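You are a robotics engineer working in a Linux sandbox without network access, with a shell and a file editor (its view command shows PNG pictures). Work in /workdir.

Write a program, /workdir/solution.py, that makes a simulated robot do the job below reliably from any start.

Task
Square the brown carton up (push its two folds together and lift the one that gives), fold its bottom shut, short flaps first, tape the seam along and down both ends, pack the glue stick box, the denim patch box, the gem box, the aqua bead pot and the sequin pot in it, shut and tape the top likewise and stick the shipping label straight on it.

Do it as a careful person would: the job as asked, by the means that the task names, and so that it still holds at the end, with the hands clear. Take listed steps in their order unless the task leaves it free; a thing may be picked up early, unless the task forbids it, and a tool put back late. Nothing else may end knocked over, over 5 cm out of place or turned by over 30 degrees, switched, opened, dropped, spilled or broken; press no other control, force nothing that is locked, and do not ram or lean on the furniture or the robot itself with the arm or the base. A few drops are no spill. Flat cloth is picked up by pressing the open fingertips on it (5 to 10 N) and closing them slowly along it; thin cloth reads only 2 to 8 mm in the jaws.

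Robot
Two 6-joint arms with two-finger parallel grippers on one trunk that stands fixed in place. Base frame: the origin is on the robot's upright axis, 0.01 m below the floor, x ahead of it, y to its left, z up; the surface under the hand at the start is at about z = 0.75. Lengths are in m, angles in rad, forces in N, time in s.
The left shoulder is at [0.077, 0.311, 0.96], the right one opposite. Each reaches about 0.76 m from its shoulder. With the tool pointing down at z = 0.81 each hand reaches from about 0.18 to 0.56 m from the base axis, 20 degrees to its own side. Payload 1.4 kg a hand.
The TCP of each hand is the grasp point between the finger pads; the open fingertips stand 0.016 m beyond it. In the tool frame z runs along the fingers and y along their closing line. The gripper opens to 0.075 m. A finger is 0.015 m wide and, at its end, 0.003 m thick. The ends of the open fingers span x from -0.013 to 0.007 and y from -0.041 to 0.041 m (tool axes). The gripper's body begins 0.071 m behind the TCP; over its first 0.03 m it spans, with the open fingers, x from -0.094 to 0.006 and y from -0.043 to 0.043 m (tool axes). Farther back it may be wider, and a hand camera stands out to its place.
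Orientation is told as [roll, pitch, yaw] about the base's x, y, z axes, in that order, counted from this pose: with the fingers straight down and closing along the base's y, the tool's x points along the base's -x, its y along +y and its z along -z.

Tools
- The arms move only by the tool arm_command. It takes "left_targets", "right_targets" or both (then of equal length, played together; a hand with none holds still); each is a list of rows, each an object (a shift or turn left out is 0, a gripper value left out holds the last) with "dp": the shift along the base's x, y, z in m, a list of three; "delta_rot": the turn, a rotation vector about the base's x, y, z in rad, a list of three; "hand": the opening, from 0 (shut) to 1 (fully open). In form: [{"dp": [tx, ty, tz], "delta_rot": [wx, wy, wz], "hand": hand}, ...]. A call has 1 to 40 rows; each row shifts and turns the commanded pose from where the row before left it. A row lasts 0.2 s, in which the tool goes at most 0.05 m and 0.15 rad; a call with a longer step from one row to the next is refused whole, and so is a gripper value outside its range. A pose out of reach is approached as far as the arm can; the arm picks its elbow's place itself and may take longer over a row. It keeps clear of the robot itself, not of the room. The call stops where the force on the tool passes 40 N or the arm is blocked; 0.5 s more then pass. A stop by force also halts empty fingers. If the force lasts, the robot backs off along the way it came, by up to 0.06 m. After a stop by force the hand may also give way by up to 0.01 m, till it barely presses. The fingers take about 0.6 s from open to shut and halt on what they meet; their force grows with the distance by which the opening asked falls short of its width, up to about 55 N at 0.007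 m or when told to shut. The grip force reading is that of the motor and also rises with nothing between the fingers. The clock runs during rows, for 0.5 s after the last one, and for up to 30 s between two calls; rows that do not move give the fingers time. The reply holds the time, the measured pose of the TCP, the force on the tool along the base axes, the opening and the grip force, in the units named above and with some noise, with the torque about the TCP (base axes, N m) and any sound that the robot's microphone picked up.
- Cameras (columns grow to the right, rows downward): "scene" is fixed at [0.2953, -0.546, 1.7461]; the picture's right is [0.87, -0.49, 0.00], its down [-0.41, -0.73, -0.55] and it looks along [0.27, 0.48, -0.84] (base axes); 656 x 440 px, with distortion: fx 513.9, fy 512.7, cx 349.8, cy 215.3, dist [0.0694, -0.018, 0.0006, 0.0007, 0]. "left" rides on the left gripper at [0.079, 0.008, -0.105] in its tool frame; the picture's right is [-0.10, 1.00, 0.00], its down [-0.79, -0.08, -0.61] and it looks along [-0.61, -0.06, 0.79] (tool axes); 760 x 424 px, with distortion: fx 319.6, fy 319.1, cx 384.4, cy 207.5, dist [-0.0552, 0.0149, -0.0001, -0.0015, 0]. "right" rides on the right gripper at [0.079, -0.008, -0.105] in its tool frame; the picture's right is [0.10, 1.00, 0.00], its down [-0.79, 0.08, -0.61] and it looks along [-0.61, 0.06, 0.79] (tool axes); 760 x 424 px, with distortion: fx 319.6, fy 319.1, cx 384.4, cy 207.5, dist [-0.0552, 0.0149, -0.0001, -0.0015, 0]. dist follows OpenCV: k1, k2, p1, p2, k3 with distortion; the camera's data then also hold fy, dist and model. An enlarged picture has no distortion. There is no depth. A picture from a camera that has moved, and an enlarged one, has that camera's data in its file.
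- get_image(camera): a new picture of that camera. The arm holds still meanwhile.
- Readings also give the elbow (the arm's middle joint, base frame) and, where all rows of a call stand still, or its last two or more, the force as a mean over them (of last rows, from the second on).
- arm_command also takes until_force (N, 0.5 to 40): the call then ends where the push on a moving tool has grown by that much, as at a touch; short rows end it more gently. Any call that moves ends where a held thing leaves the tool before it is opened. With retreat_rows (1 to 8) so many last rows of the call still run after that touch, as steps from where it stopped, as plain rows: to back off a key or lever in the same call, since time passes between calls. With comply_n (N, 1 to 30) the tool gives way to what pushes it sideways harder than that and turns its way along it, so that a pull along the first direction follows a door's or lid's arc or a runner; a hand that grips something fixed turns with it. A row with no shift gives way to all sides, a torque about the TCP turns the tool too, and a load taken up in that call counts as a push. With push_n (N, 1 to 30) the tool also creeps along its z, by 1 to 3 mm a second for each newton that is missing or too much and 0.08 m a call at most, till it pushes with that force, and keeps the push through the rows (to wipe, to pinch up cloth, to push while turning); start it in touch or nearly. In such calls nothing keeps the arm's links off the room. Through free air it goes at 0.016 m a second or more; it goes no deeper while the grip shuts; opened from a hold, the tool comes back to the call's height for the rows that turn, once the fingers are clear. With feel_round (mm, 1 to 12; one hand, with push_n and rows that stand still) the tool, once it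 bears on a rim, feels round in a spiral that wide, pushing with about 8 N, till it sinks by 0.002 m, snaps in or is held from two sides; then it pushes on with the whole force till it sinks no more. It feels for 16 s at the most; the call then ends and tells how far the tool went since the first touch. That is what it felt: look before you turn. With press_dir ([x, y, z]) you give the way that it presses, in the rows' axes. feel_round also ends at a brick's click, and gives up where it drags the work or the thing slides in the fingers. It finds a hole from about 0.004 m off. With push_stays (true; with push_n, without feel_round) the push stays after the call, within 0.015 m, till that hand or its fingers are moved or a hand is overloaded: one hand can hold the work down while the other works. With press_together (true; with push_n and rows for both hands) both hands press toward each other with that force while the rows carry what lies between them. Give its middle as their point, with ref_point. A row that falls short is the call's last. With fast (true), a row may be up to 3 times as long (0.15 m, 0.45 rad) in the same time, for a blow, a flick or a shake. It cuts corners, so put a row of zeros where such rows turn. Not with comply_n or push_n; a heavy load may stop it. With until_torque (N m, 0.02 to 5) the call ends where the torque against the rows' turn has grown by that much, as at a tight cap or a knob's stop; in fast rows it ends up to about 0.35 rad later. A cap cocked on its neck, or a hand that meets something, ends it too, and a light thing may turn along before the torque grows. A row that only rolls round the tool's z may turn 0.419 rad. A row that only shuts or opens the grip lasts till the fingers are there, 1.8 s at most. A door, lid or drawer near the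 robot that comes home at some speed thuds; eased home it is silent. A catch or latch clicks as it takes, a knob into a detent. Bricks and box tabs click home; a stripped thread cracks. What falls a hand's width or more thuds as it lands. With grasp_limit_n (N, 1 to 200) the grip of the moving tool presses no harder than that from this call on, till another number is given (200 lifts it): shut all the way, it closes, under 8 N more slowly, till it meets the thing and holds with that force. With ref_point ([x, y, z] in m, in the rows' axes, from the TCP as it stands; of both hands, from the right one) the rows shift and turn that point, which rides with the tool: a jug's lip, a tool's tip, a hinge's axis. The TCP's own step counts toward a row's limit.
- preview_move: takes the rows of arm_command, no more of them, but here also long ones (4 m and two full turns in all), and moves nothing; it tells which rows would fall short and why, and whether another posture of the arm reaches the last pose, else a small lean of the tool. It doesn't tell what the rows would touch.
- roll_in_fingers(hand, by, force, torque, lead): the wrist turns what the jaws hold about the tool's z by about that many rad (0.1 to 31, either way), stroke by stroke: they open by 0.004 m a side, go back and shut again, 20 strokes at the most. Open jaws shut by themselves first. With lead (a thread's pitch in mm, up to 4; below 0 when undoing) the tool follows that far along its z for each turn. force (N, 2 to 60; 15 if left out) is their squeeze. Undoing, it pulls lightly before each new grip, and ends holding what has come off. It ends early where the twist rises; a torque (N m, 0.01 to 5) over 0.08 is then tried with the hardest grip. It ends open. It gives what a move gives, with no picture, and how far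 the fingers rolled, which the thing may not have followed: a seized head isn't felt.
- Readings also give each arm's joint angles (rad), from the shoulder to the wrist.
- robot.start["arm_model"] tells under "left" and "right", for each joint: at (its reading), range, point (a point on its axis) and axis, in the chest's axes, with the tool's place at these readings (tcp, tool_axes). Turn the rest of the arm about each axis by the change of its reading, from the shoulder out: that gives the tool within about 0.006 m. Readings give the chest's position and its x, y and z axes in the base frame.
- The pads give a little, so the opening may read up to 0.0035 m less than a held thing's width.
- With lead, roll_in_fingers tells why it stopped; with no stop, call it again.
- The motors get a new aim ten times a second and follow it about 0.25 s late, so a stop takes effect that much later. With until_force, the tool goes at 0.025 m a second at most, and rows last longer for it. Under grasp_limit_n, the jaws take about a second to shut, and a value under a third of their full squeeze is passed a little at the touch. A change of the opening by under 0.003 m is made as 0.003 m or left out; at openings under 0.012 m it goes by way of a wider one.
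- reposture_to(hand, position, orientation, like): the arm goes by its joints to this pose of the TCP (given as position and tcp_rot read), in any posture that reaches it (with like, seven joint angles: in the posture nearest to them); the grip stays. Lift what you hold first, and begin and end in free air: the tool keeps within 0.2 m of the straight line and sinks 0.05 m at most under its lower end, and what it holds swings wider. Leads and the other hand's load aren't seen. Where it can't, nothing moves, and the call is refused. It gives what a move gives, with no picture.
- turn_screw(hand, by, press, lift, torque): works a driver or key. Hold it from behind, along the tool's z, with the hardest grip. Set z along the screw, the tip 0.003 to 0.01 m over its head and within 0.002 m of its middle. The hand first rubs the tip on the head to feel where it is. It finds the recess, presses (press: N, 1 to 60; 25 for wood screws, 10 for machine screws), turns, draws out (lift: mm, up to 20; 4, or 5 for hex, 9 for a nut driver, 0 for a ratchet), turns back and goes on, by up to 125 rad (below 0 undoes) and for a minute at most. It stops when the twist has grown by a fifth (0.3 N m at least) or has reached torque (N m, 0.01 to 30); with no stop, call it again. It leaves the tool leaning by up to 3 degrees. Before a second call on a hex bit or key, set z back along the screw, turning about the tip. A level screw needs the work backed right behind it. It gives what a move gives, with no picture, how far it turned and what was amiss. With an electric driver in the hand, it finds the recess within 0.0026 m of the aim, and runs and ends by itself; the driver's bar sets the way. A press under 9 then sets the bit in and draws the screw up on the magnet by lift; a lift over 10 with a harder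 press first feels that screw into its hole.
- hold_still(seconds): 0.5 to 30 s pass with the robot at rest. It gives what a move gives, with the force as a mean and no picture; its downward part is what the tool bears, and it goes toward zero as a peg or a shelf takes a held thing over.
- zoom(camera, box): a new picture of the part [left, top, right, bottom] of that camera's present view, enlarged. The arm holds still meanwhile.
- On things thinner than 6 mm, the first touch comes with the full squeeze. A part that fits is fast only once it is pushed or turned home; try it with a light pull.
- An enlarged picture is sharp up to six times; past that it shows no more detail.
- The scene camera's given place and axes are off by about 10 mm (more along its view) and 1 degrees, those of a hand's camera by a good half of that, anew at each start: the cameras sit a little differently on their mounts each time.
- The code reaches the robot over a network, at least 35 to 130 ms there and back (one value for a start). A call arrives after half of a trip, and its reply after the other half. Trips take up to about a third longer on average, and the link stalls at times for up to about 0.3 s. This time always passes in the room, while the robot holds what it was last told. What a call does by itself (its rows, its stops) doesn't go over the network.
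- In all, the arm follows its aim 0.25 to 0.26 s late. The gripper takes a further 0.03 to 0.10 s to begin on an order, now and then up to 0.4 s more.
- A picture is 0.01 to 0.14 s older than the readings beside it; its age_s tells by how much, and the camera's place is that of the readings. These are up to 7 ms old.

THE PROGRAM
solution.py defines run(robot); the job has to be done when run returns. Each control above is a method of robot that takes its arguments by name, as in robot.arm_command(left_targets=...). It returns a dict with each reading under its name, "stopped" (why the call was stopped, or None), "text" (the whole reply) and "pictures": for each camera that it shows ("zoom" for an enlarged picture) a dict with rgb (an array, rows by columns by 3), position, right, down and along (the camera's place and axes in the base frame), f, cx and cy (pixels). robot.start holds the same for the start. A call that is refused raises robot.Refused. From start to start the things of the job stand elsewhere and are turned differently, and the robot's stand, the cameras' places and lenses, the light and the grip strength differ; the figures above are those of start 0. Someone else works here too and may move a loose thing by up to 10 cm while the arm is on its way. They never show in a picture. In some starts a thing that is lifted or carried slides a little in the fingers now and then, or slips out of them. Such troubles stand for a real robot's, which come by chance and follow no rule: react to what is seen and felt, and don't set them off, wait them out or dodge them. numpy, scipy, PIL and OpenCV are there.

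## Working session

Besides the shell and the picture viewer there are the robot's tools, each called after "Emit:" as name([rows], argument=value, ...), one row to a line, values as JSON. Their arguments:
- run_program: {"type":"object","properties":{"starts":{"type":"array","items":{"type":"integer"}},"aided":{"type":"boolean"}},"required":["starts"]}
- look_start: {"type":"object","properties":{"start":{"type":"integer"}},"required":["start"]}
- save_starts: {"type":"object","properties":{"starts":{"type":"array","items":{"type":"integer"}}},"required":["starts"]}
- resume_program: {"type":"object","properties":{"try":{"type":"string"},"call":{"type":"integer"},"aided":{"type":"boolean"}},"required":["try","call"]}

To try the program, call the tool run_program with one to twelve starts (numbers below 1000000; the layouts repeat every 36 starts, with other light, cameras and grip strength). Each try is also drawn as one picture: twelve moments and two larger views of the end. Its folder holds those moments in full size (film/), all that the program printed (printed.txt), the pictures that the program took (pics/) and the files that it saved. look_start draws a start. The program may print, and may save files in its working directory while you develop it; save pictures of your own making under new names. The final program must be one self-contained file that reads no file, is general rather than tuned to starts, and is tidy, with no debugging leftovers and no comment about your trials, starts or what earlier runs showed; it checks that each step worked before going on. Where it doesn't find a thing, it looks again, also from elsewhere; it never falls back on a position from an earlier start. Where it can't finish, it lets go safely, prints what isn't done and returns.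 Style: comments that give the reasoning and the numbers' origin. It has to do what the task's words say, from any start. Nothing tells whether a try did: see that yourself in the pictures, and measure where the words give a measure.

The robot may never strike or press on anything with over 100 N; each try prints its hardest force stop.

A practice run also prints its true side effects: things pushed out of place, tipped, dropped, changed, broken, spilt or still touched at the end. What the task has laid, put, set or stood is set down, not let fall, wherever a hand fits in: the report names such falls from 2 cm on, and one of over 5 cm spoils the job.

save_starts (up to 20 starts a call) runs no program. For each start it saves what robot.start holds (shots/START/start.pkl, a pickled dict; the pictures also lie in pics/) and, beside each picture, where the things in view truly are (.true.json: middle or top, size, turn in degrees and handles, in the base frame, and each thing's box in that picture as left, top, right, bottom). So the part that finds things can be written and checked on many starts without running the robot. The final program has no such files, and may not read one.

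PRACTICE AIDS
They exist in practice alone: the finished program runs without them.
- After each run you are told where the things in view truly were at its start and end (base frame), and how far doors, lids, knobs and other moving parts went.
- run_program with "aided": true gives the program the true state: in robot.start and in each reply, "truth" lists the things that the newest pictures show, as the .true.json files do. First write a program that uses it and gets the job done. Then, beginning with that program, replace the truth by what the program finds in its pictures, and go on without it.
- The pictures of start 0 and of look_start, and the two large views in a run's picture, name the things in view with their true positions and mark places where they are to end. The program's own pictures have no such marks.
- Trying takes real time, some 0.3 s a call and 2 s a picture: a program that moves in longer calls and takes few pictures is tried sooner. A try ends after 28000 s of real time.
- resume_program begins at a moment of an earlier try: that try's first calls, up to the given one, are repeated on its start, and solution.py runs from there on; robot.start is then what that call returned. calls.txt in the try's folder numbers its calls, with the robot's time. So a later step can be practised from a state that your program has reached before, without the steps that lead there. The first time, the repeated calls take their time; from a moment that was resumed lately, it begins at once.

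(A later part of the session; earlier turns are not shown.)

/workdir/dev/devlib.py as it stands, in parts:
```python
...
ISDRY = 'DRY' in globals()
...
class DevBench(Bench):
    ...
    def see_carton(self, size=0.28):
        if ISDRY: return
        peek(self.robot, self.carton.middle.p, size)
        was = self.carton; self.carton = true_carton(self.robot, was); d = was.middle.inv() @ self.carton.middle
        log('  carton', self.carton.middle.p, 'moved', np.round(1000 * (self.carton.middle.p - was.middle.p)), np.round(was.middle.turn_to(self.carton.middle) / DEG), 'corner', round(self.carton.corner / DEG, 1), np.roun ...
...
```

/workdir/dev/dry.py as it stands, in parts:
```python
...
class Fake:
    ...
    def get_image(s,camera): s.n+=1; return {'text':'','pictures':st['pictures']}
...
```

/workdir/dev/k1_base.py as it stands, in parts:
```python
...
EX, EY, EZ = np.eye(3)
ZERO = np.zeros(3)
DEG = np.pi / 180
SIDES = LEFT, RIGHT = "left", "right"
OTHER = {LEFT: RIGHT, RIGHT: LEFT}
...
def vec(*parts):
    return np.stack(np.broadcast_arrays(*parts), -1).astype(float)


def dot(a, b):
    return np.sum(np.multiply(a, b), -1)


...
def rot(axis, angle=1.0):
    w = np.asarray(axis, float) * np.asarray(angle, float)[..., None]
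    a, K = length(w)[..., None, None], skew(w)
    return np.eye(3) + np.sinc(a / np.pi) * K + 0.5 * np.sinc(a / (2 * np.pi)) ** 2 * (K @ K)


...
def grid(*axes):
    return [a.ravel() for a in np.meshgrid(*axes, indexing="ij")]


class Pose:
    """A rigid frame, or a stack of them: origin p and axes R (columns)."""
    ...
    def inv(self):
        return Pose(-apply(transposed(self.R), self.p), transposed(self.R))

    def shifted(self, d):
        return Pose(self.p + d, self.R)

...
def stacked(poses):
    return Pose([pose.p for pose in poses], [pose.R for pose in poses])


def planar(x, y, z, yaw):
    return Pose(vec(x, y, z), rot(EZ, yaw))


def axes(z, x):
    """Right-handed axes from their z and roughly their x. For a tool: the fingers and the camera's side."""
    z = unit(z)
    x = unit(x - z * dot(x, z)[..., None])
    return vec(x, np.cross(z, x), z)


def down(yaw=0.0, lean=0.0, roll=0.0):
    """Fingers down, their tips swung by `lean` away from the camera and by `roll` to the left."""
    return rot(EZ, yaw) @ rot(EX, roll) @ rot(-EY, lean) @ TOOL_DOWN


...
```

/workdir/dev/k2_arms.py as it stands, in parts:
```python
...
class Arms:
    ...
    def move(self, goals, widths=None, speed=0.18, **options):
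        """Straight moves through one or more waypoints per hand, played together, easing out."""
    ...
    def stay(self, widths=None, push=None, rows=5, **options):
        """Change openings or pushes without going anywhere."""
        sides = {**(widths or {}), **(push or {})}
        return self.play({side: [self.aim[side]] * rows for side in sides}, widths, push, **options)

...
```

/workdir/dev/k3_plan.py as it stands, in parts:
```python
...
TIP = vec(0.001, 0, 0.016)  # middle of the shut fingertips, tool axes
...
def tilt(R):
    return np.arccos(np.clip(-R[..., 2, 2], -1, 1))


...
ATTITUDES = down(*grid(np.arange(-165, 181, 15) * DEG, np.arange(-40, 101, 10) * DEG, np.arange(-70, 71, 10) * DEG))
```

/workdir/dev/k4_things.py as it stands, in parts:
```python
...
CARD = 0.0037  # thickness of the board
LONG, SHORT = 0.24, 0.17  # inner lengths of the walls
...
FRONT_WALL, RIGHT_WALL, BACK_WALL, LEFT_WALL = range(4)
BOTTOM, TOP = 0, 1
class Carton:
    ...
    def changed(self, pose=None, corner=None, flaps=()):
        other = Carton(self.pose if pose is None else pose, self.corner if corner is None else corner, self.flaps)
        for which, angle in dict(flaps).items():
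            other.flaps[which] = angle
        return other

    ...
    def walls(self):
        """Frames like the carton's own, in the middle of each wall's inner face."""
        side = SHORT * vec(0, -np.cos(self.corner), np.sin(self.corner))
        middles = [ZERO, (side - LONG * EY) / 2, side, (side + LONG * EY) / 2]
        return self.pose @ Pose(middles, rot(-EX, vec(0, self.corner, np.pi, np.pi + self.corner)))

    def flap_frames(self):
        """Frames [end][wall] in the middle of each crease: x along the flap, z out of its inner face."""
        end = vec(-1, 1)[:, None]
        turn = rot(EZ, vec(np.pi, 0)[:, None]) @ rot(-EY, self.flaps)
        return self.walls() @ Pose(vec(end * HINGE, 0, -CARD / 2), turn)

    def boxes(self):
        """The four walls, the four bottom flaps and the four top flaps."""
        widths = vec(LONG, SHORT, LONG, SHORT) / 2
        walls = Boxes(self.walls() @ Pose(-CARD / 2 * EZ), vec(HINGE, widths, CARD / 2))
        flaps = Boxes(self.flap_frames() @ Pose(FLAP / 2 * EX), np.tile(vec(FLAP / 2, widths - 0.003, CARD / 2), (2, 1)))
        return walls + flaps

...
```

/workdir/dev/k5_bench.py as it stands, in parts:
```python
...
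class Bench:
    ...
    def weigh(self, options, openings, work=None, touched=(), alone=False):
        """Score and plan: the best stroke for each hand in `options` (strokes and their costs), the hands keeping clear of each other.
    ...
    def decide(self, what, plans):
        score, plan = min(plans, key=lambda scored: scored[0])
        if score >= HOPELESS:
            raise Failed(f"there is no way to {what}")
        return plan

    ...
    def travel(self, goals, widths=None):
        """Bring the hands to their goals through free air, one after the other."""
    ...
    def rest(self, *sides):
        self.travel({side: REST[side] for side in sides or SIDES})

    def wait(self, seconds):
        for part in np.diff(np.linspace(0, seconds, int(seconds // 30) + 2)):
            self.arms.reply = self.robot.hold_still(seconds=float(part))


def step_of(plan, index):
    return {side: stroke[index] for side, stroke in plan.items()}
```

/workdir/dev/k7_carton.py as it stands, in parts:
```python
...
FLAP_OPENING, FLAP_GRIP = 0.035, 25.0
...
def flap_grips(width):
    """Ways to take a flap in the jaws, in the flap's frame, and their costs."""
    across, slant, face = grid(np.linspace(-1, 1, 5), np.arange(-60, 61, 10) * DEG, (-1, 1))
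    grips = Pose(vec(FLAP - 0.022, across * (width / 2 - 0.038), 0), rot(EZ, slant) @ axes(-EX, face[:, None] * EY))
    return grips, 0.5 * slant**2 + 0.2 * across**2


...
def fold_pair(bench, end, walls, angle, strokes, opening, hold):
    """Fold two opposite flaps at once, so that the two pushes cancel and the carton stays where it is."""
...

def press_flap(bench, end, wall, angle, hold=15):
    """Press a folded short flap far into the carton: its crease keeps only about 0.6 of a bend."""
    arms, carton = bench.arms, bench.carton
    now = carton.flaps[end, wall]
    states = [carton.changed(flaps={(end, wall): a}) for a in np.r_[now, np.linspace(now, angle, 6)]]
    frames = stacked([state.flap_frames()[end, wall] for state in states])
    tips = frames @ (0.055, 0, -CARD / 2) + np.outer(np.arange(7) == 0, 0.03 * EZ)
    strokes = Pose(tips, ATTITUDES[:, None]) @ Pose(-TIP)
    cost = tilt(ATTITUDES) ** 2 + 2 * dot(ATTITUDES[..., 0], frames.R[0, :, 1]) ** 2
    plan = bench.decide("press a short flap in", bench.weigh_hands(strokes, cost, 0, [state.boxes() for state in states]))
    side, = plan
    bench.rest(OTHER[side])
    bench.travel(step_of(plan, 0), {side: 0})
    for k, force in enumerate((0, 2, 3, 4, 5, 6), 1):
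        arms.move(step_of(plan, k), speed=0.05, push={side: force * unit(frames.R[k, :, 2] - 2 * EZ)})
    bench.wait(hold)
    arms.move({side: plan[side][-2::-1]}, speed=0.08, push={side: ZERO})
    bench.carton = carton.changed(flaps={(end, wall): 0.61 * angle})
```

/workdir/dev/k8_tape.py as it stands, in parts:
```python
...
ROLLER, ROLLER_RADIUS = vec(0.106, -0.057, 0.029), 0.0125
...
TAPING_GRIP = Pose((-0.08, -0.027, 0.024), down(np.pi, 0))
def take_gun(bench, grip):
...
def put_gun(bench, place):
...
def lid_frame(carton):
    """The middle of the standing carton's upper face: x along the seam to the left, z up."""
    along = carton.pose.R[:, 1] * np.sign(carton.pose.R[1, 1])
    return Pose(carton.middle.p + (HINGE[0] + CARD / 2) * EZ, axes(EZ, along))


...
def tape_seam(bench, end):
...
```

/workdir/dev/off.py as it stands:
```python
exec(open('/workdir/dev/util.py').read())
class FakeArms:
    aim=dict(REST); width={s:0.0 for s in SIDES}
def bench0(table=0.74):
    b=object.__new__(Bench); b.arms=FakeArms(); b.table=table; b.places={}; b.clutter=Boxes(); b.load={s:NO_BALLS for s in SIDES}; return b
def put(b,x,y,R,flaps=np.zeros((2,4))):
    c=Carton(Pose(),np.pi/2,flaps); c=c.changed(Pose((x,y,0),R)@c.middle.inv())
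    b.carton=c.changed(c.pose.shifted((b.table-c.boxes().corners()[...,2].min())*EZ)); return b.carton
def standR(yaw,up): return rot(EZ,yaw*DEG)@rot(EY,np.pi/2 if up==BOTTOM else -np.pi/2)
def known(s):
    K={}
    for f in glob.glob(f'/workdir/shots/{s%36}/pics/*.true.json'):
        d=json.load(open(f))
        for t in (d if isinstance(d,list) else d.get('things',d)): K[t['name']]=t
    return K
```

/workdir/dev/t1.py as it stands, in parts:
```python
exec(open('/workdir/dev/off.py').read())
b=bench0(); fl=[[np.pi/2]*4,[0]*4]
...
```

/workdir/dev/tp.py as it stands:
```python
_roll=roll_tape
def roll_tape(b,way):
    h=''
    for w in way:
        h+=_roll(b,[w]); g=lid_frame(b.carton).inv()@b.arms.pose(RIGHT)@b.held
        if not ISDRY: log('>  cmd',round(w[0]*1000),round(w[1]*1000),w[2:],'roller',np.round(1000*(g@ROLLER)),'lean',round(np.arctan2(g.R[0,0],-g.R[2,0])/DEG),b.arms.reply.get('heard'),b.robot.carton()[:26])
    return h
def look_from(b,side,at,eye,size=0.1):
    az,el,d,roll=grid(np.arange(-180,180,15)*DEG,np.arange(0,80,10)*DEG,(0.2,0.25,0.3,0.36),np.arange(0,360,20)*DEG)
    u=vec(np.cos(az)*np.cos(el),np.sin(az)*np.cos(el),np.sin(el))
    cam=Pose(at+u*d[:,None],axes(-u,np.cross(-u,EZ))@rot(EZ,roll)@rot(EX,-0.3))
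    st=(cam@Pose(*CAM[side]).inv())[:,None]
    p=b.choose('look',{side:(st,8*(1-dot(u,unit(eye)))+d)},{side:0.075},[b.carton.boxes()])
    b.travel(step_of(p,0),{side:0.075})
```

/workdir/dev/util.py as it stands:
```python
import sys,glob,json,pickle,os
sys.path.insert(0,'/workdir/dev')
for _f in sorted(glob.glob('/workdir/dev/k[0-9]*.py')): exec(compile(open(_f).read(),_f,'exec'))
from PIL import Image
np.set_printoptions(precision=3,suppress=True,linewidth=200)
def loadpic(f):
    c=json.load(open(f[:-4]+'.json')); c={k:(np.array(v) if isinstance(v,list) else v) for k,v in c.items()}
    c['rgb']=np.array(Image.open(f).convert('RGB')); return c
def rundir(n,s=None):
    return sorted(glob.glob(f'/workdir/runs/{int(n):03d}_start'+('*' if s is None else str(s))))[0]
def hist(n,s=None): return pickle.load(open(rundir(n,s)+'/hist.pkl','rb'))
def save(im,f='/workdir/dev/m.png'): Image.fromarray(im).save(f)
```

Emit:
resume_program(try="052_start28", call=420, aided=true)

```text
start 28: the program ran to its end; ended at 1263 s after 48 calls; force stops 0; side effects: none; picture: runs/053_start28/film.png
truly, at the start (base frame, m): brown carton middle [0.493, 0.022, 0.75], turned -91.0 degrees; glue stick box middle [0.617, 0.331, 0.768], turned -80.0 degrees; brown carton inside top [0.449, 0.023, 0.836], turned -91.0 degrees; denim patch box middle [0.538, 0.317, 0.767], turned -80.0 degrees; gem box middle [0.458, 0.303, 0.769], turned -80.0 degrees; aqua bead pot middle [0.373, 0.334, 0.775], turned -80.0 degrees; sequin pot middle [0.389, 0.245, 0.775], turned -80.0 degrees; shipping label middle [0.673, -0.267, 0.823], turned -87.0 degrees; brown carton back bottom flap middle [0.396, -0.145, 0.76], turned to 0.0 degrees (shut 90.0, open 0.0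); brown carton front bottom flap middle [0.4, 0.024, 0.75], turned to 0.0 degrees (shut 90.0, open 0.0); brown carton right bottom flap middle [0.399, -0.181, 0.753], turned to -0.0 degrees (shut 90.0, open 0.0); brown carton left bottom flap middle [0.404, 0.059, 0.757], turned to 0.0 degrees (shut 90.0, open 0.0); brown carton back wall middle [0.49, -0.147, 0.76], turned to 178.0 degrees (shut 90.0, open 0.0); brown carton right wall middle [0.489, -0.183, 0.753], turned to 2.0 degrees (shut 90.0, open 0.0); brown carton left wall middle [0.494, 0.057, 0.757], turned to 2.0 degrees (shut 90.0, open 0.0); brown carton back top flap middle [0.583, -0.15, 0.76], turned to 0.0 degrees (shut 90.0, open 0.0)
truly, at the end (base frame, m): brown carton middle [0.523, 0.02, 0.8], turned -43.0 degrees; gem box middle [0.48, -0.111, 0.768], turned -42.0 degrees; aqua bead pot middle [0.554, -0.077, 0.774], turned -88.0 degrees; shipping label middle [0.673, -0.267, 0.823], turned -87.0 degrees; brown carton back top flap middle [0.404, -0.105, 0.894], turned to 1.5 degrees (shut 90.0, open 0.0); brown carton back wall middle [0.403, -0.105, 0.8], turned to 89.1 degrees (shut 90.0, open 0.0); brown carton left top flap middle [0.405, 0.01, 0.851], turned to 85.2 degrees (shut 90.0, open 0.0); brown carton right top flap middle [0.524, -0.099, 0.866], turned to 64.6 degrees (shut 90.0, open 0.0); brown carton back bottom flap middle [0.432, -0.074, 0.75], turned to 90.0 degrees (shut 90.0, open 0.0); brown carton left wall middle [0.374, 0.04, 0.8], turned to 90.9 degrees (shut 90.0, open 0.0); brown carton front top flap middle [0.522, 0.019, 0.894], turned to 1.4 degrees (shut 90.0, open 0.0); brown carton right wall middle [0.552, -0.126, 0.8], turned to 90.9 degrees (shut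 90.0, open 0.0); brown carton right bottom flap middle [0.521, -0.096, 0.753], turned to 89.7 degrees (shut 90.0, open 0.0); brown carton front bottom flap middle [0.494, -0.012, 0.75], turned to 90.0 degrees (shut 90.0, open 0.0); order board middle [0.499, 0.311, 0.752], turned -80.0 degrees; label feeder middle [0.699, -0.266, 0.785], turned -87.0 degrees
truly, parts that move: brown carton back bottom flap turns from 90 (shut) to 0 (open) degrees: 0 at the start, 0 to 90.1 on the way, 90 at the end; brown carton front bottom flap turns from 90 (shut) to 0 (open) degrees: 0 at the start, 0 to 90 on the way, 90 at the end; brown carton right bottom flap turns from 90 (shut) to 0 (open) degrees: -0 at the start, -0 to 89.8 on the way, 89.7 at the end; brown carton left bottom flap turns from 90 (shut) to 0 (open) degrees: 0 at the start, 0 to 0 on the way, 0 at the end; brown carton back wall turns from 90 (shut) to 0 (open) degrees: 178 at the start, 89.1 to 178 on the way, 89.1 at the end; brown carton right wall turns from 90 (shut) to 0 (open) degrees: 2 at the start, 2 to 90.9 on the way, 90.9 at the end; brown carton left wall turns from 90 (shut) to 0 (open) degrees: 2 at the start, 2 to 90.9 on the way, 90.9 at the end; brown carton back top flap turns from 90 (shut) to 0 (open) degrees: 0 at the start, 0 to 7.7 on the way, 1.5 at the end
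```

```bash
cd /workdir && N=80 W=230 dev/L "" 3 520 | sed -E 's/ w0.0//g; s/\| ([LR])\[[^]]*\]/\1/g'
```

```text
runs/053_start28
#421 zoom scene C[0.48, 0.037, 0.8] y-49 lt=86 rt=72
 carton [0.413 -0.018 0.8 ] moved [-0. 0. 0.] [0. 0. 0.] corner 90.9 [[90, 90, 90, 90], [0, 72, 1, 86]]
> press a short flap in scores [0.05, 0.27]
> right margin 0.28 z[0.12 0.12 -0.98] cam[0.71 -0.71 0. ] -> z[0.12 0.12 -0.98] cam[0.71 -0.71 0. ]
#422 L e[0 1 -3] r[0 0 1] F[-4 -5 -6]
#423 R e[-2 1 -4] r[0 1 0] F[10 6 2]
#424 R e[-2 0 -4] r[0 1 0] F[1 0 4] C[0.48, 0.037, 0.8] y-49 lt=85 rt=74
#425 R e[-4 2 -8] r[1 2 0] F[1 -1 4] C[0.48, 0.037, 0.8] y-49 lt=85 rt=88
#426 R e[-7 4 -10] r[2 3 -1] F[2 -3 5] C[0.48, 0.037, 0.8] y-49 lt=85 rt=101
#427 R e[-13 9 -12] r[3 4 -1] F[0 1 5] C[0.48, 0.037, 0.8] y-49 lt=85 rt=112
#428 R e[-14 10 -14] r[4 5 -1] F[0 1 6] C[0.48, 0.037, 0.8] y-49 lt=85 rt=122
#429 R e[-25 14 -22] r[5 7 0] F[-1 4 3] C[0.481, 0.035, 0.8] y-49 lt=85 rt=128
#430 hold t=1145.6 L e[-2 0 -3] r[-1 0 1] F[-4 -5 -6] R e[-25 14 -22] r[5 7 0] F[0 2 4]
#431 R e[-4 7 -2] r[0 0 1] F[0 0 -4] C[0.488, 0.031, 0.8] y-49 lt=85 rt=70
 carton [0.422 -0.025 0.8 ] moved [9. -7. -0.] [-0. -0. 1.] corner 91.0 [[90, 90, 90, 90], [0, 70, 1, 85]]
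> press a short flap in scores [0.04, 2.95]
> right margin 0.25 z[0.12 0.12 -0.98] cam[0.71 -0.71 0. ] -> z[0.12 0.12 -0.98] cam[0.71 -0.71 0. ]
#433 L e[-2 0 -3] r[-1 0 1] F[-4 -5 -6]
#434 R e[-1 -2 -5] r[-1 0 0] F[-10 -5 -3]
#435 R e[-1 -1 -4] r[-1 0 0] F[0 2 3] C[0.488, 0.031, 0.8] y-49 lt=85 rt=72
#436 R e[-4 1 -10] r[1 2 -1] F[1 -1 5] C[0.488, 0.031, 0.8] y-49 lt=85 rt=87
#437 R e[-7 2 -11] r[2 3 -1] F[0 -2 4] C[0.488, 0.031, 0.8] y-49 lt=85 rt=101
#438 R e[-11 6 -12] r[3 4 -1] F[2 0 5] C[0.488, 0.031, 0.8] y-49 lt=85 rt=112
#439 R e[-15 9 -14] r[4 5 -1] F[1 1 6] C[0.488, 0.031, 0.8] y-49 lt=85 rt=122
#440 R e[-25 13 -22] r[5 8 0] F[-2 2 4] C[0.489, 0.03, 0.8] y-49 lt=85 rt=129
#441 hold t=1159.4 L e[-2 0 -3] r[-1 0 1] F[-4 -5 -6] R e[-26 14 -22] r[6 8 0] F[-2 2 4]
#442 R e[-4 7 -2] r[0 0 1] F[-1 1 -5] C[0.498, 0.026, 0.8] y-47 lt=85 rt=69
 carton [0.433 -0.031 0.8 ] moved [11. -6. 0.] [-0. 0. 1.] corner 91.1 [[90, 90, 90, 90], [0, 69, 1, 85]]
> press a short flap in scores [0.04, 3.0]
> right margin 0.23 z[0.12 0.12 -0.98] cam[0.71 -0.71 0. ] -> z[0.12 0.12 -0.98] cam[0.71 -0.71 0. ]
#444 L e[-2 0 -3] r[-1 0 1] F[-3 -5 -6]
#445 R e[-2 0 -4] r[0 1 0] F[-9 -5 -2]
#446 R e[-1 0 -3] r[0 0 0] F[0 0 4] C[0.498, 0.026, 0.8] y-47 lt=85 rt=71
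#447 R e[-5 2 -10] r[1 2 0] F[1 -1 3] C[0.498, 0.026, 0.8] y-47 lt=85 rt=87
#448 R e[-7 3 -10] r[2 3 -1] F[1 -1 5] C[0.498, 0.026, 0.8] y-47 lt=85 rt=100
#449 R e[-13 7 -14] r[3 4 -1] F[0 1 5] C[0.498, 0.026, 0.8] y-47 lt=85 rt=112
#450 R e[-17 9 -19] r[4 6 -1] F[-3 0 4] C[0.498, 0.026, 0.8] y-47 lt=85 rt=123
#451 R e[-27 12 -24] r[5 8 0] F[-3 2 5] C[0.498, 0.026, 0.8] y-47 lt=85 rt=129
#452 hold t=1197.5 L e[-2 0 -3] r[-1 0 1] F[-4 -5 -6] R e[-27 13 -25] r[5 8 0] F[-3 1 4]
#453 hold t=1223.0 L e[-2 0 -3] r[-1 0 1] F[-4 -5 -6] R e[-27 13 -25] r[5 8 0] F[-3 1 4]
#454 R e[-3 7 -1] r[0 0 1] F[-1 -1 -4] C[0.507, 0.024, 0.8] y-46 lt=85 rt=63
 carton [0.444 -0.036 0.8 ] moved [11. -4. -0.] [0. -0. 1.] corner 90.9 [[90, 90, 90, 90], [0, 63, 1, 85]]
> fold the flaps scores [0.36]
> left margin 0.34 z[-0.15 -0.92 -0.36] cam[0.07 0.35 -0.93] -> z[0.09 -0.69 -0.72] cam[0.41 0.68 -0.6 ]
> right margin 0.31 z[0.6 0.72 -0.36] cam[-0.75 0.35 -0.56] -> z[0.34 0.47 -0.81] cam[-0.94 0.17 -0.3 ]
#456 L e[-1 0 -6] r[1 0 0] F[-15 0 -1]
#457 R e[-2 3 -3] r[0 1 0] F[1 -1 4]
#458 L e[1 3 -3] r[0 0 0] F[15 1 0] R e[-3 1 -5] r[0 1 0] F[-6 -3 -1]
#459 L e[14 15 -4] r[2 -2 2] F[15 5 0] R e[-9 -9 -17] r[-2 4 -2] F[-11 -8 0] C[0.51, 0.025, 0.8] y-47 bt=7 ft=3 lt=85 rt=63 W=90.
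#460 L e[30 26 3] r[2 -5 4] F[16 7 4] R e[-19 -19 -30] r[-5 7 -2] F[-14 -9 0] C[0.516, 0.025, 0.8] y-49 bt=7 ft=3 lt=85 rt=63 W=90
#461 L e[47 34 14] r[3 -8 6] F[16 10 7] R e[-29 -27 -36] r[-8 8 -2] F[-17 -11 3] C[0.522, 0.022, 0.8] y-50 bt=7 ft=4 lt=85 rt=63 W=90
#462 L e[64 45 28] r[3 -11 9] F[14 12 9] R e[-22 -39 -29] r[-9 6 -3] F[-19 -15 5] C[0.532, 0.024, 0.8] y-48 bt=7 ft=4 lt=85 rt=63 W
#463 L e[81 55 46] r[3 -14 12] F[10 14 12] R e[-6 -49 -16] r[-10 2 -5] F[-20 -17 11] C[0.542, 0.03, 0.8] y-44 bt=7 ft=4 lt=85 rt=63
#464 L e[94 61 64] r[3 -19 13] F[4 15 19] R e[15 -55 -2] r[-11 -3 -5] F[-18 -18 14] C[0.554, 0.033, 0.8] y-41 bt=7 ft=4 lt=85 rt=6
#465 hold t=1256.5 L e[95 61 65] r[3 -19 14] F[5 16 18] R e[15 -56 -3] r[-12 -4 -5] F[-17 -18 14] C[0.554, 0.033, 0.8] y-41 bt=8 ft=3 lt=85 rt=6
#466 L e[6 6 -7] r[2 -1 1] F[-13 0 -2] R e[-1 0 -3] r[-1 0 0] F[6 3 -1] C[0.523, 0.02, 0.8] y-43 lt=85 rt=65
#467 L e[-1 0 -2] r[-1 0 0] F[6 4 3]
 carton [0.463 -0.043 0.8 ] moved [19. -7. -0.] [0. -0. 3.] corner 90.9 [[90, 90, 90, 90], [1, 65, 2, 85]]
real time 208
```

```bash
cd /workdir
cat > /tmp/a.py <<'E'
exec(open('/workdir/dev/off.py').read())
b=bench0(0.74)
def holds(kind):
    if kind=='tip':
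        y,a=grid((-0.05,-0.03,0.03,0.05),range(len(ATTITUDES)))
        return Pose(vec(-0.065,y,-CARD),ATTITUDES[a]),0.3*tilt(ATTITUDES[a])**2
    y,way,tw,roll=grid((-0.04,-0.02,0.02,0.04),(0,np.pi),np.arange(-20,21,10)*DEG,np.arange(-40,41,10)*DEG)
    lean,half=(-53*DEG,-0.06) if kind=='edge' else (53*DEG,0.08)
    return Pose(vec(0,y,-CARD),rot(EZ,way+tw))@Pose(half*EX,down(0,lean,roll)),tw**2+roll**2
for end,pos in ((TOP,(0.42,-0.03)),(BOTTOM,(0.43,-0.03))):
  for yaw in (0,20,38,55,90):
    F=np.zeros((2,4)); F[0]=np.pi/2*(end==TOP); F[end,1::2]=np.pi/2
    c=put(b,*pos,standR(yaw,end),F); lid=lid_frame(c); s=''
    for kind in ('tip','edge','cam'):
        H,hc=holds(kind); res=[]
        for wall in (0,2):
            states=[c.changed(flaps={(end,wall):a*DEG}) for a in (0,0,22,45)]
            across,slant,face=grid(np.linspace(-1,1,5),np.arange(-90,91,10)*DEG,(-1,1))
            grips=Pose(vec(FLAP-0.022,across*0.095,0),rot(EZ,slant)@axes(-EX,face[:,None]*EY)); gc=0.3*slant**2
            J=stacked([st.flap_frames()[end,wall] for st in states])@grips[:,None]@Pose(vec(0,0,[-0.04,0,0,0]))
            hs=lid@H[:,None].shifted(vec(0,0,[0.05,0,0,0]))@Pose(-TIP)
            for side in SIDES:
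                res.append((b.weigh({side:(hs,hc),OTHER[side]:(J,gc)},{side:0,OTHER[side]:0.02},[st.boxes() for st in states])[0],side[0],'far' if dot(c.walls().p[wall]-lid.p,lid.R[:,1])<0 else 'near'))
        r=min(res); s+=f' | {kind} {r[0]:.1f} hold {r[1]} {r[2]}'
    print(end,yaw,s)
E
time python3 /tmp/a.py
```

```text
1 0  | tip 0.1 hold r far | edge 9.1 hold l far | cam 17.0 hold l far
1 20  | tip 0.1 hold r far | edge 13.0 hold r far | cam 17.4 hold r near
1 38  | tip 0.1 hold r far | edge 11.5 hold r far | cam 17.4 hold r far
1 55  | tip 0.1 hold r far | edge 14.7 hold r near | cam 17.6 hold r near
1 90  | tip 0.2 hold l near | edge 40.0 hold l far | cam 17.2 hold r far
0 0  | tip 0.3 hold r far | edge 9.0 hold r far | cam 17.2 hold r far
0 20  | tip 0.1 hold r far | edge 12.8 hold r far | cam 17.4 hold r near
0 38  | tip 0.1 hold r far | edge 12.9 hold r far | cam 17.5 hold r far
0 55  | tip 0.1 hold r far | edge 16.4 hold r far | cam 17.4 hold r far
0 90  | tip 0.3 hold l near | edge 40.1 hold l far | cam 17.3 hold l near
real	0m11.740s
user	0m11.347s
sys	0m0.265s
```

```bash
cd /workdir && python3 - <<'E'
s=open('dev/k7_carton.py').read()
s=s[:s.index("def press_flap")]+'''def trap_short_flap(bench, end, short):
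    """Hold a short flap down and bend a long flap over it. One that stands 10 degrees proud would jam the long flaps."""
    arms, carton = bench.arms, bench.carton.changed(flaps={(end, short): 95 * DEG})
    across, attitude = grid((-0.04, -0.025, 0.025, 0.04), range(len(ATTITUDES)))
    tips = carton.flap_frames()[end, short] @ vec(0.052, across[:, None], [-0.055, -CARD / 2, -CARD / 2, -CARD / 2, -CARD / 2])
    holds = Pose(tips, ATTITUDES[attitude, None]) @ Pose(-TIP), 0.3 * tilt(ATTITUDES[attitude]) ** 2
    grips, cost = flap_grips(LONG)
    plans = []
    for wall, side in itertools.product((FRONT_WALL, BACK_WALL), SIDES):
        states = [carton] * 2 + [carton.changed(flaps={(end, wall): angle * DEG}) for angle in (25, 48, 28)]
        folds = stacked([state.flap_frames()[end, wall] for state in states]) @ grips[:, None].shifted(vec([0.04, 0, 0, 0, 0.04], 0, 0))
        score, plan = bench.weigh({side: (folds, cost), OTHER[side]: holds}, {side: FLAP_OPENING, OTHER[side]: 0}, [state.boxes() for state in states])
        plans.append((score, (plan, side, states[-1])))
    plan, side, trapped = bench.decide("fold a long flap over the short ones", plans)
    holder = OTHER[side]
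    bench.travel(step_of(plan, 0), {side: FLAP_OPENING, holder: 0})
    arms.move(step_of(plan, 1), speed=0.05, push={holder: -1.5 * EZ})
    arms.stay({side: 0}, rows=1, grasp_limit_n=FLAP_GRIP)
    arms.move({side: plan[side][[2, 3, 2]]}, speed=0.03, push={side: -2 * EZ})
    arms.stay({side: FLAP_OPENING}, push={side: ZERO}, rows=3)
    arms.move({side: plan[side][-1], holder: plan[holder][0]}, speed=0.1, push={holder: ZERO})
    bench.carton = trapped.changed(flaps={(end, short): 88 * DEG})
'''
open('dev/k7_carton.py','w').write(s)
E
cat > dev/e8.py <<'E'
def experiment(robot, A):
    b=DevBench(robot,A); b.see_carton()
    trap_short_flap(b,TOP,1); b.see_carton()
    assert b.carton.flaps[1,1]>1.4
    fold_pair(b,TOP,(0,2),92*DEG,one_tip_strokes,0,10); b.rest(LEFT); b.see_carton()
    assert b.carton.flaps[1].min()>0.7
    take_gun(b,TAPING_GRIP)
    b.held=(Pose((-0.005,0.008,-0.005))@TAPING_GRIP).inv(); A.point[RIGHT]=b.held@ROLLER
    if ISDRY: b.carton.flaps[1,0::2]=55*DEG
    tape_seam(b,TOP); b.see_carton()
    put_gun(b,planar(0.39,-0.45,robot.table,-110*DEG)@Pose((0.085,0.027,0)))
    lid=lid_frame(b.carton)
    look_from(b,LEFT,lid@(0.1,0,-0.02),lid.R@(1,0,0.8)); robot.get_image(camera=LEFT)
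    look_from(b,RIGHT,lid@(-0.1,0,-0.02),lid.R@(-1,0,0.8)); robot.get_image(camera=RIGHT)
E
dev/B tp.py,e8.py 28 052 420
```

```text
resume 052_start28 420
> fold a long flap over the short ones scores [0.24, 0.53, 40.08]
>     left margin 0.33 z[ 0.22 -0.26 -0.94] cam[-0.61  0.71 -0.34] -> z[ 0.56  0.03 -0.83] cam[-0.49  0.82 -0.3 ]
>     right margin 0.33 z[-0.17  0.63 -0.75] cam[-0.98 -0.11  0.13] -> z[-0.17  0.63 -0.75] cam[-0.98 -0.11  0.13]
> fold the flaps scores [0.25]
>     left margin 0.22 z[-0.22 -0.62 -0.75] cam[-0.13 -0.74  0.66] -> z[ 0.07 -0.37 -0.93] cam[-0.3  -0.89  0.34]
>     right margin 0.27 z[ 0.56  0.7  -0.46] cam[-0.82  0.54 -0.18] -> z[ 0.25  0.43 -0.87] cam[-0.87  0.5  -0.  ]
> hold the long flaps down scores [0.0]
>     right margin 0.71 z[0.76 0.65 0.  ] cam[-0.11  0.13 -0.98] -> z[0.76 0.65 0.  ] cam[-0.11  0.13 -0.98]
>     left margin 1.0 z[ 0.33 -0.38 -0.87] cam[-0.56  0.66 -0.5 ] -> z[ 0.33 -0.38 -0.87] cam[-0.56  0.66 -0.5 ]
> steady the carton scores [0.34]
>     right margin 0.36 z[0.76 0.65 0.  ] cam[-0.  0. -1.] -> z[0.76 0.65 0.  ] cam[ 0.14 -0.16 -0.98]
>     left margin 0.82 z[ 0.04 -0.69 -0.72] cam[-0.53  0.6  -0.6 ] -> z[ 0.04 -0.69 -0.72] cam[-0.53  0.6  -0.6 ]
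> look scores [0.22]
>     left margin 0.5 z[ 0.72 -0.23 -0.65] cam[0.33 0.94 0.03] -> z[ 0.72 -0.23 -0.65] cam[0.33 0.94 0.03]
> look scores [0.59]
>     right margin 0.16 z[-0.21  0.81 -0.54] cam[0.45 0.57 0.69] -> z[-0.21  0.81 -0.54] cam[0.45 0.57 0.69]
dry calls 66 worst margin (np.float64(0.019), 8, 'left', array([0.439, 0.023, 1.021]))
```

Emit:
resume_program(try="052_start28", call=420, aided=true)

```text
start 28: the program ran to its end; ended at 1191 s after 24 calls; force stops 0; side effects: none; picture: runs/054_start28/film.png
truly, at the start (base frame, m): brown carton middle [0.493, 0.022, 0.75], turned -91.0 degrees; glue stick box middle [0.617, 0.331, 0.768], turned -80.0 degrees; brown carton inside top [0.449, 0.023, 0.836], turned -91.0 degrees; denim patch box middle [0.538, 0.317, 0.767], turned -80.0 degrees; gem box middle [0.458, 0.303, 0.769], turned -80.0 degrees; aqua bead pot middle [0.373, 0.334, 0.775], turned -80.0 degrees; sequin pot middle [0.389, 0.245, 0.775], turned -80.0 degrees; shipping label middle [0.673, -0.267, 0.823], turned -87.0 degrees; brown carton back bottom flap middle [0.396, -0.145, 0.76], turned to 0.0 degrees (shut 90.0, open 0.0); brown carton front bottom flap middle [0.4, 0.024, 0.75], turned to 0.0 degrees (shut 90.0, open 0.0); brown carton right bottom flap middle [0.399, -0.181, 0.753], turned to -0.0 degrees (shut 90.0, open 0.0); brown carton left bottom flap middle [0.404, 0.059, 0.757], turned to 0.0 degrees (shut 90.0, open 0.0); brown carton back wall middle [0.49, -0.147, 0.76], turned to 178.0 degrees (shut 90.0, open 0.0); brown carton right wall middle [0.489, -0.183, 0.753], turned to 2.0 degrees (shut 90.0, open 0.0); brown carton left wall middle [0.494, 0.057, 0.757], turned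 to 2.0 degrees (shut 90.0, open 0.0); brown carton back top flap middle [0.583, -0.15, 0.76], turned to 0.0 degrees (shut 90.0, open 0.0)
truly, at the end (base frame, m): brown carton middle [0.504, 0.105, 0.8], turned -29.0 degrees; shipping label middle [0.673, -0.267, 0.823], turned -87.0 degrees; brown carton back top flap middle [0.42, -0.045, 0.894], turned to 1.5 degrees (shut 90.0, open 0.0); brown carton back wall middle [0.419, -0.046, 0.8], turned to 89.6 degrees (shut 90.0, open 0.0); brown carton left top flap middle [0.392, 0.067, 0.849], turned to 87.2 degrees (shut 90.0, open 0.0); brown carton left wall middle [0.355, 0.088, 0.8], turned to 90.4 degrees (shut 90.0, open 0.0); brown carton back bottom flap middle [0.44, -0.008, 0.75], turned to 90.0 degrees (shut 90.0, open 0.0); brown carton right top flap middle [0.531, -0.008, 0.849], turned to 87.8 degrees (shut 90.0, open 0.0); brown carton front top flap middle [0.488, 0.075, 0.877], turned to 52.7 degrees (shut 90.0, open 0.0); brown carton right wall middle [0.568, -0.029, 0.8], turned to 90.4 degrees (shut 90.0, open 0.0); order board middle [0.499, 0.311, 0.752], turned -80.0 degrees; label feeder middle [0.699, -0.266, 0.785], turned -87.0 degrees
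truly, parts that move: brown carton back bottom flap turns from 90 (shut) to 0 (open) degrees: 0 at the start, 0 to 90 on the way, 90 at the end; brown carton front bottom flap turns from 90 (shut) to 0 (open) degrees: 0 at the start, 0 to 0 on the way, 0 at the end; brown carton right bottom flap turns from 90 (shut) to 0 (open) degrees: -0 at the start, -0 to -0 on the way, -0 at the end; brown carton left bottom flap turns from 90 (shut) to 0 (open) degrees: 0 at the start, 0 to 89.7 on the way, 89.7 at the end; brown carton back wall turns from 90 (shut) to 0 (open) degrees: 178 at the start, 89.2 to 178 on the way, 89.6 at the end; brown carton right wall turns from 90 (shut) to 0 (open) degrees: 2 at the start, 2 to 90.8 on the way, 90.4 at the end; brown carton left wall turns from 90 (shut) to 0 (open) degrees: 2 at the start, 2 to 90.8 on the way, 90.4 at the end; brown carton back top flap turns from 90 (shut) to 0 (open) degrees: 0 at the start, 0 to 11.5 on the way, 1.5 at the end
['assert b.carton.flaps[1].min()>0.7', 'AssertionError']
```

```bash
cd /workdir && G='^>  cmd|carton|#42|L\[.*R\[|Err|Fail' N=80 W=260 dev/L "" 3 520 | sed -E 's/ w0.0//g; s/\| ([LR])\[[^]]*\]/\1/g'
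```

```text
runs/054_start28
#421 zoom scene C[0.48, 0.037, 0.8] y-49 lt=86 rt=72
 carton [0.413 -0.018 0.8 ] moved [0. 0. -0.] [0. -0. -0.] corner 90.9 [[90, 90, 90, 90], [0, 72, 1, 86]]
#422 L e[-4 1 -9] r[1 2 0] F[15 -8 4] w35.0
#423 repo t=1134.9 L e[3 0 3] r[-1 -1 0] F[-3 2 -3] w35.0
#424 L e[-1 -1 -3] r[0 0 0] F[8 -6 2] w35.0
#425 R e[-3 -1 -5] r[-1 1 0] F[0 -2 2]
#426 L e[-2 0 -4] r[0 1 0] F[13 -8 2] w35.0 R e[1 4 -6] r[0 -1 1] F[-1 -1 4] C[0.48, 0.037, 0.8] y-49 lt=85 rt=97
#427 L e[-1 0 -5] r[0 0 0] F[10 -7 1] w3.0 C[0.48, 0.037, 0.8] y-49 lt=85 rt=98
#428 L e[-2 0 -4] r[0 0 0] F[-1 -1 0] w3.0 C[0.478, 0.036, 0.8] y-49 ft=25 lt=85 rt=99
#429 L e[-4 2 -5] r[0 1 0] F[0 -1 -5] w35.0 C[0.478, 0.036, 0.8] y-49 ft=19 lt=85 rt=99
#430 L e[0 -1 -1] r[0 0 0] F[1 2 -4] w35.0 R e[0 1 -4] r[0 0 0] F[-1 -1 -4] C[0.478, 0.036, 0.8] y-49 ft=18 lt=85 rt=85
 carton [0.412 -0.02 0.8 ] moved [-1. -1. 0.] [0. -0. 1.] corner 90.9 [[90, 90, 90, 90], [18, 85, 1, 85]]
#434 L e[1 2 -2] r[0 0 0] F[13 0 -1] R e[-2 -1 -4] r[0 1 0] F[-6 -4 -1] C[0.478, 0.036, 0.8] y-49 ft=19 lt=85 rt=85
#435 L e[4 3 0] r[0 0 1] F[13 2 1] R e[-6 -9 -15] r[-2 3 -2] F[-9 -9 -1] C[0.479, 0.037, 0.8] y-49 bt=11 ft=26 lt=85 rt=86
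#436 L e[7 9 -3] r[1 -1 1] F[12 3 1] R e[-4 -17 -20] r[-4 3 -4] F[-10 -8 -1] C[0.484, 0.05, 0.8] y-44 bt=12 ft=43 lt=86 rt=87
#437 L e[6 11 -9] r[3 0 1] F[11 3 2] R e[5 -24 -20] r[-6 0 -4] F[-9 -8 1] C[0.487, 0.069, 0.8] y-36 bt=9 ft=64 lt=88 rt=88
#438 L e[5 10 -9] r[3 0 1] F[12 1 3] R e[6 -31 -24] r[-9 -1 -4] F[-10 -8 1] C[0.486, 0.079, 0.8] y-32 bt=4 ft=77 lt=89 rt=89
#439 L e[-4 5 -13] r[2 1 0] F[10 -2 2] R e[14 -26 -17] r[-8 -4 -2] F[-7 -6 2] C[0.484, 0.098, 0.8] y-26 ft=84 lt=89 rt=89
#440 L e[-3 6 -11] r[2 1 0] F[9 -2 4] R e[6 -25 -25] r[-9 -4 1] F[-8 -5 -1] C[0.484, 0.1, 0.8] y-25 ft=90 lt=90 rt=90
#441 hold t=1184.8 L e[-3 6 -11] r[2 1 0] F[8 -2 4] R e[6 -26 -25] r[-9 -4 1] F[-7 -4 0]
#442 L e[1 4 -3] r[1 0 0] F[-13 0 -2] R e[-1 -1 -4] r[-1 0 0] F[6 4 0] C[0.504, 0.105, 0.8] y-29 ft=53 lt=87 rt=88
 carton [0.462 0.03 0.8 ] moved [49. 49. -0.] [-0. -0. 20.] corner 90.7 [[90, 90, 90, 90], [53, 88, 2, 87]]
 assert b.carton.flaps[1].min()>0.7
AssertionError
```

View /workdir/dev/m.png

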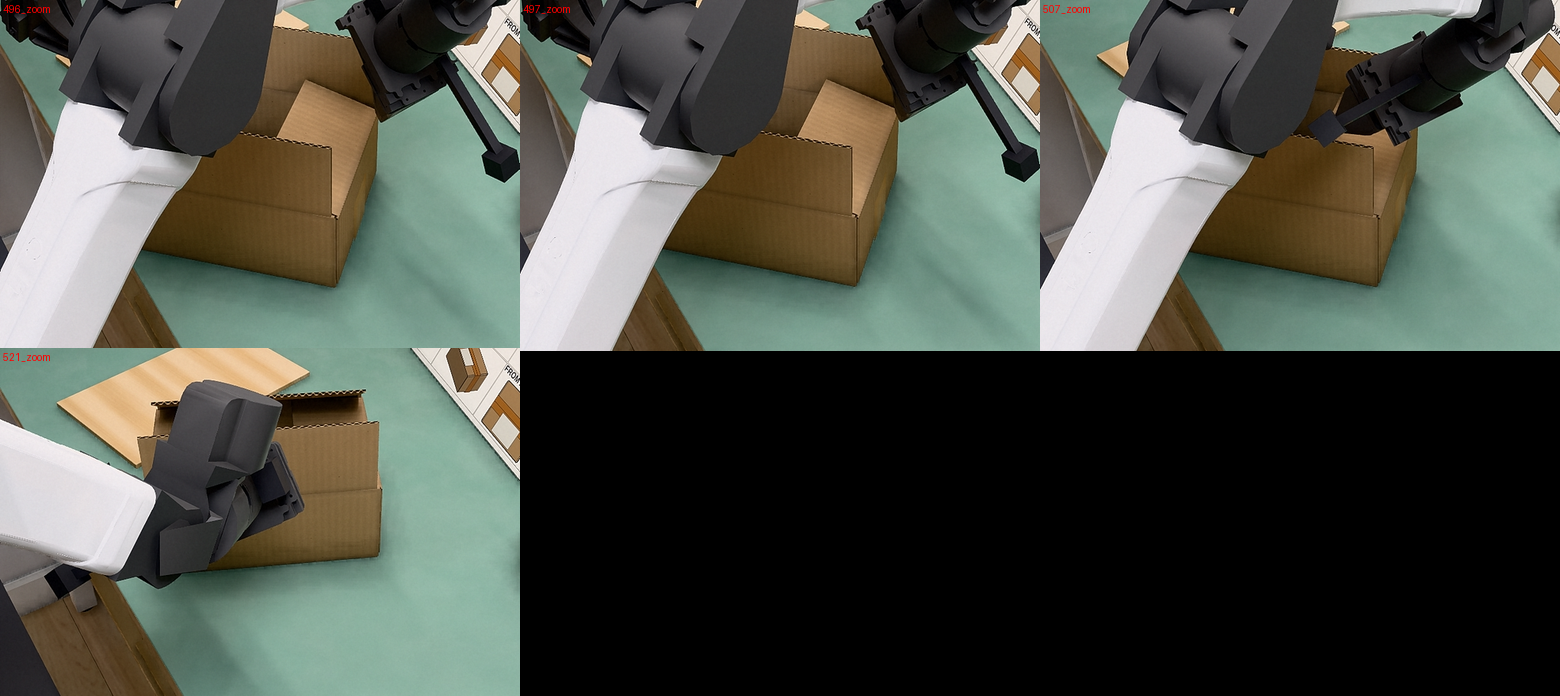

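```bash
cd /workdir && python3 - <<'E'
s=open('dev/k7_carton.py').read()
s=s[:s.index("def trap_short_flap")]+'''def plan_long_fold(bench, end, wall, short):
    """Scored plans to fold a long flap, held by its side edge, while the other hand keeps the flap `short` down."""
    carton = bench.carton if short is None else bench.carton.changed(flaps={(end, short): 95 * DEG})
    states = [carton] * 2 + [carton.changed(flaps={(end, wall): angle * DEG}) for angle in (20, 42, 64, 84, 52, 52)]
    edge, slant, face = grid((-1, 1), np.arange(50, 111, 10) * DEG, (-1, 1))
    grips = Pose(vec(0.062, edge * (LONG / 2 - 0.018), 0), rot(EZ, edge * slant) @ axes(-EX, face[:, None] * EY))
    off = vec(0, 0, np.r_[-0.05, np.zeros(len(states) - 2), -0.05])
    folds = stacked([state.flap_frames()[end, wall] for state in states]) @ grips[:, None] @ Pose(off)
    plans = []
    for side in SIDES:
        options = {side: (folds, np.cos(slant) ** 2)}
        if short is not None:
            across, attitude = grid((-0.045, -0.03, 0.03, 0.045), range(len(ATTITUDES)))
            tips = carton.flap_frames()[end, short] @ (vec(0.052, across[:, None], -CARD / 2) + off)
            options[OTHER[side]] = Pose(tips, ATTITUDES[attitude, None]) @ Pose(-TIP), 0.3 * tilt(ATTITUDES[attitude]) ** 2
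        score, plan = bench.weigh(options, {side: 0.004, OTHER[side]: 0}, [state.boxes() for state in states], alone=True)
        plans.append((score, (plan, side, wall)))
    return plans


def fold_long_flap(bench, end, walls, short=None):
    arms = bench.arms
    plan, side, wall = bench.decide("fold a long flap", [p for wall in walls for p in plan_long_fold(bench, end, wall, short)])
    if short is None:
        bench.rest(OTHER[side])
    bench.travel(step_of(plan, 0), {side: FLAP_OPENING, OTHER[side]: 0})
    arms.move(step_of(plan, 1), speed=0.05, push={holder: -1.5 * EZ for holder in plan if holder != side})
    arms.stay({side: 0}, rows=1, grasp_limit_n=FLAP_GRIP)
    arms.move({side: plan[side][2:-2]}, speed=0.04, push={side: -2 * EZ})
    bench.wait(10)
    arms.move({side: plan[side][-2]}, speed=0.04, push={side: ZERO})
    arms.stay({side: 0.025}, rows=1)
    arms.move(step_of(plan, -1), speed=0.1, push=dict.fromkeys(plan, ZERO))
    bench.carton = bench.carton.changed(flaps={(end, wall): 48 * DEG, (end, LEFT_WALL): 87 * DEG, (end, RIGHT_WALL): 87 * DEG})
    return wall
'''
open('dev/k7_carton.py','w').write(s)
s=open('dev/e8.py').read()
s=s.replace("trap_short_flap(b,TOP,1)","w=fold_long_flap(b,TOP,(0,2),1)").replace("fold_pair(b,TOP,(0,2),92*DEG,one_tip_strokes,0,10)","fold_long_flap(b,TOP,(2-w,))")
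open('dev/e8.py','w').write(s)
E
cat > /tmp/a.py <<'E'
exec(open('/workdir/dev/off.py').read())
b=bench0(0.75)
for end,pos in ((TOP,(0.41,-0.02)),(TOP,(0.45,-0.05)),(BOTTOM,(0.44,-0.04))):
  s=''
  for yaw in (25,38,50):
    F=np.zeros((2,4)); F[0]=np.pi/2*(end==TOP); F[end,1::2]=np.pi/2
    c=put(b,*pos,standR(yaw,end),F); far=int(np.argmax(c.walls().p[::2,0]))*2
    s+=f' | {yaw}: far+hold {[round(float(p[0]),1) for p in plan_long_fold(b,end,far,int(np.argmin(c.walls().p[1::2,1]))*2+1)]} holdleft {[round(float(p[0]),1) for w in (0,2) for p in plan_long_fold(b,end,w,int(np.argmax(c.walls().p[1::2,1]))*2+1)]}'
    c.flaps[end,far]=0.85
    s+=f' near {[round(float(p[0]),1) for p in plan_long_fold(b,end,2-far,None)]}'
  print(end,pos,s)
E
python3 /tmp/a.py; dev/B tp.py,e8.py 28 052 420 | head -7
```

```text
1 (0.41, -0.02)  | 25: far+hold [40.0, 40.0] holdleft [40.0, 40.0, 12.8, 40.0] near [11.3, 40.0] | 38: far+hold [40.0, 40.1] holdleft [40.0, 40.0, 21.5, 40.0] near [17.7, 40.0] | 50: far+hold [40.0, 40.1] holdleft [40.0, 40.0, 40.0, 40.0] near [40.0, 40.0]
1 (0.45, -0.05)  | 25: far+hold [40.0, 40.2] holdleft [40.0, 40.0, 9.5, 40.0] near [8.5, 40.0] | 38: far+hold [40.0, 40.4] holdleft [40.0, 40.0, 14.8, 40.0] near [13.0, 40.0] | 50: far+hold [18.8, 40.2] holdleft [20.6, 40.0, 24.6, 40.0] near [20.7, 40.0]
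0 (0.44, -0.04)  | 25: far+hold [12.7, 40.4] holdleft [2.0, 40.0, 12.0, 40.0] near [0.8, 40.0] | 38: far+hold [11.7, 40.4] holdleft [5.6, 40.0, 11.1, 40.0] near [3.8, 40.0] | 50: far+hold [9.0, 41.0] holdleft [11.8, 40.0, 9.1, 40.0] near [9.8, 40.0]
resume 052_start28 420
['plan, side, wall = bench.decide("fold a long flap", [p for wall in walls for p in plan_long_fold(bench, end, wall, short)])', 'plan = Bench.decide(self, what, plans)', 'raise Failed(f"there is no way to {what}")', 'Failed: there is no way to fold a long flap']
> fold a long flap scores [20.62, 40.0, 40.06]
>     left margin 0.09 z[ 0.49 -0.59 -0.64] cam[-0.43  0.48 -0.77] -> z[ 0.11 -0.91 -0.4 ] cam[-0.88  0.09 -0.47]
>     right margin 0.32 z[ 0.12  0.12 -0.98] cam[ 0.71 -0.71  0.  ] -> z[ 0.12  0.12 -0.98] cam[ 0.71 -0.71  0.  ]
> fold a long flap scores [40.0, 40.0]
dry calls 9 worst margin (np.float64(0.117), 5, 'left', array([0.33 , 0.055, 0.853]))
```

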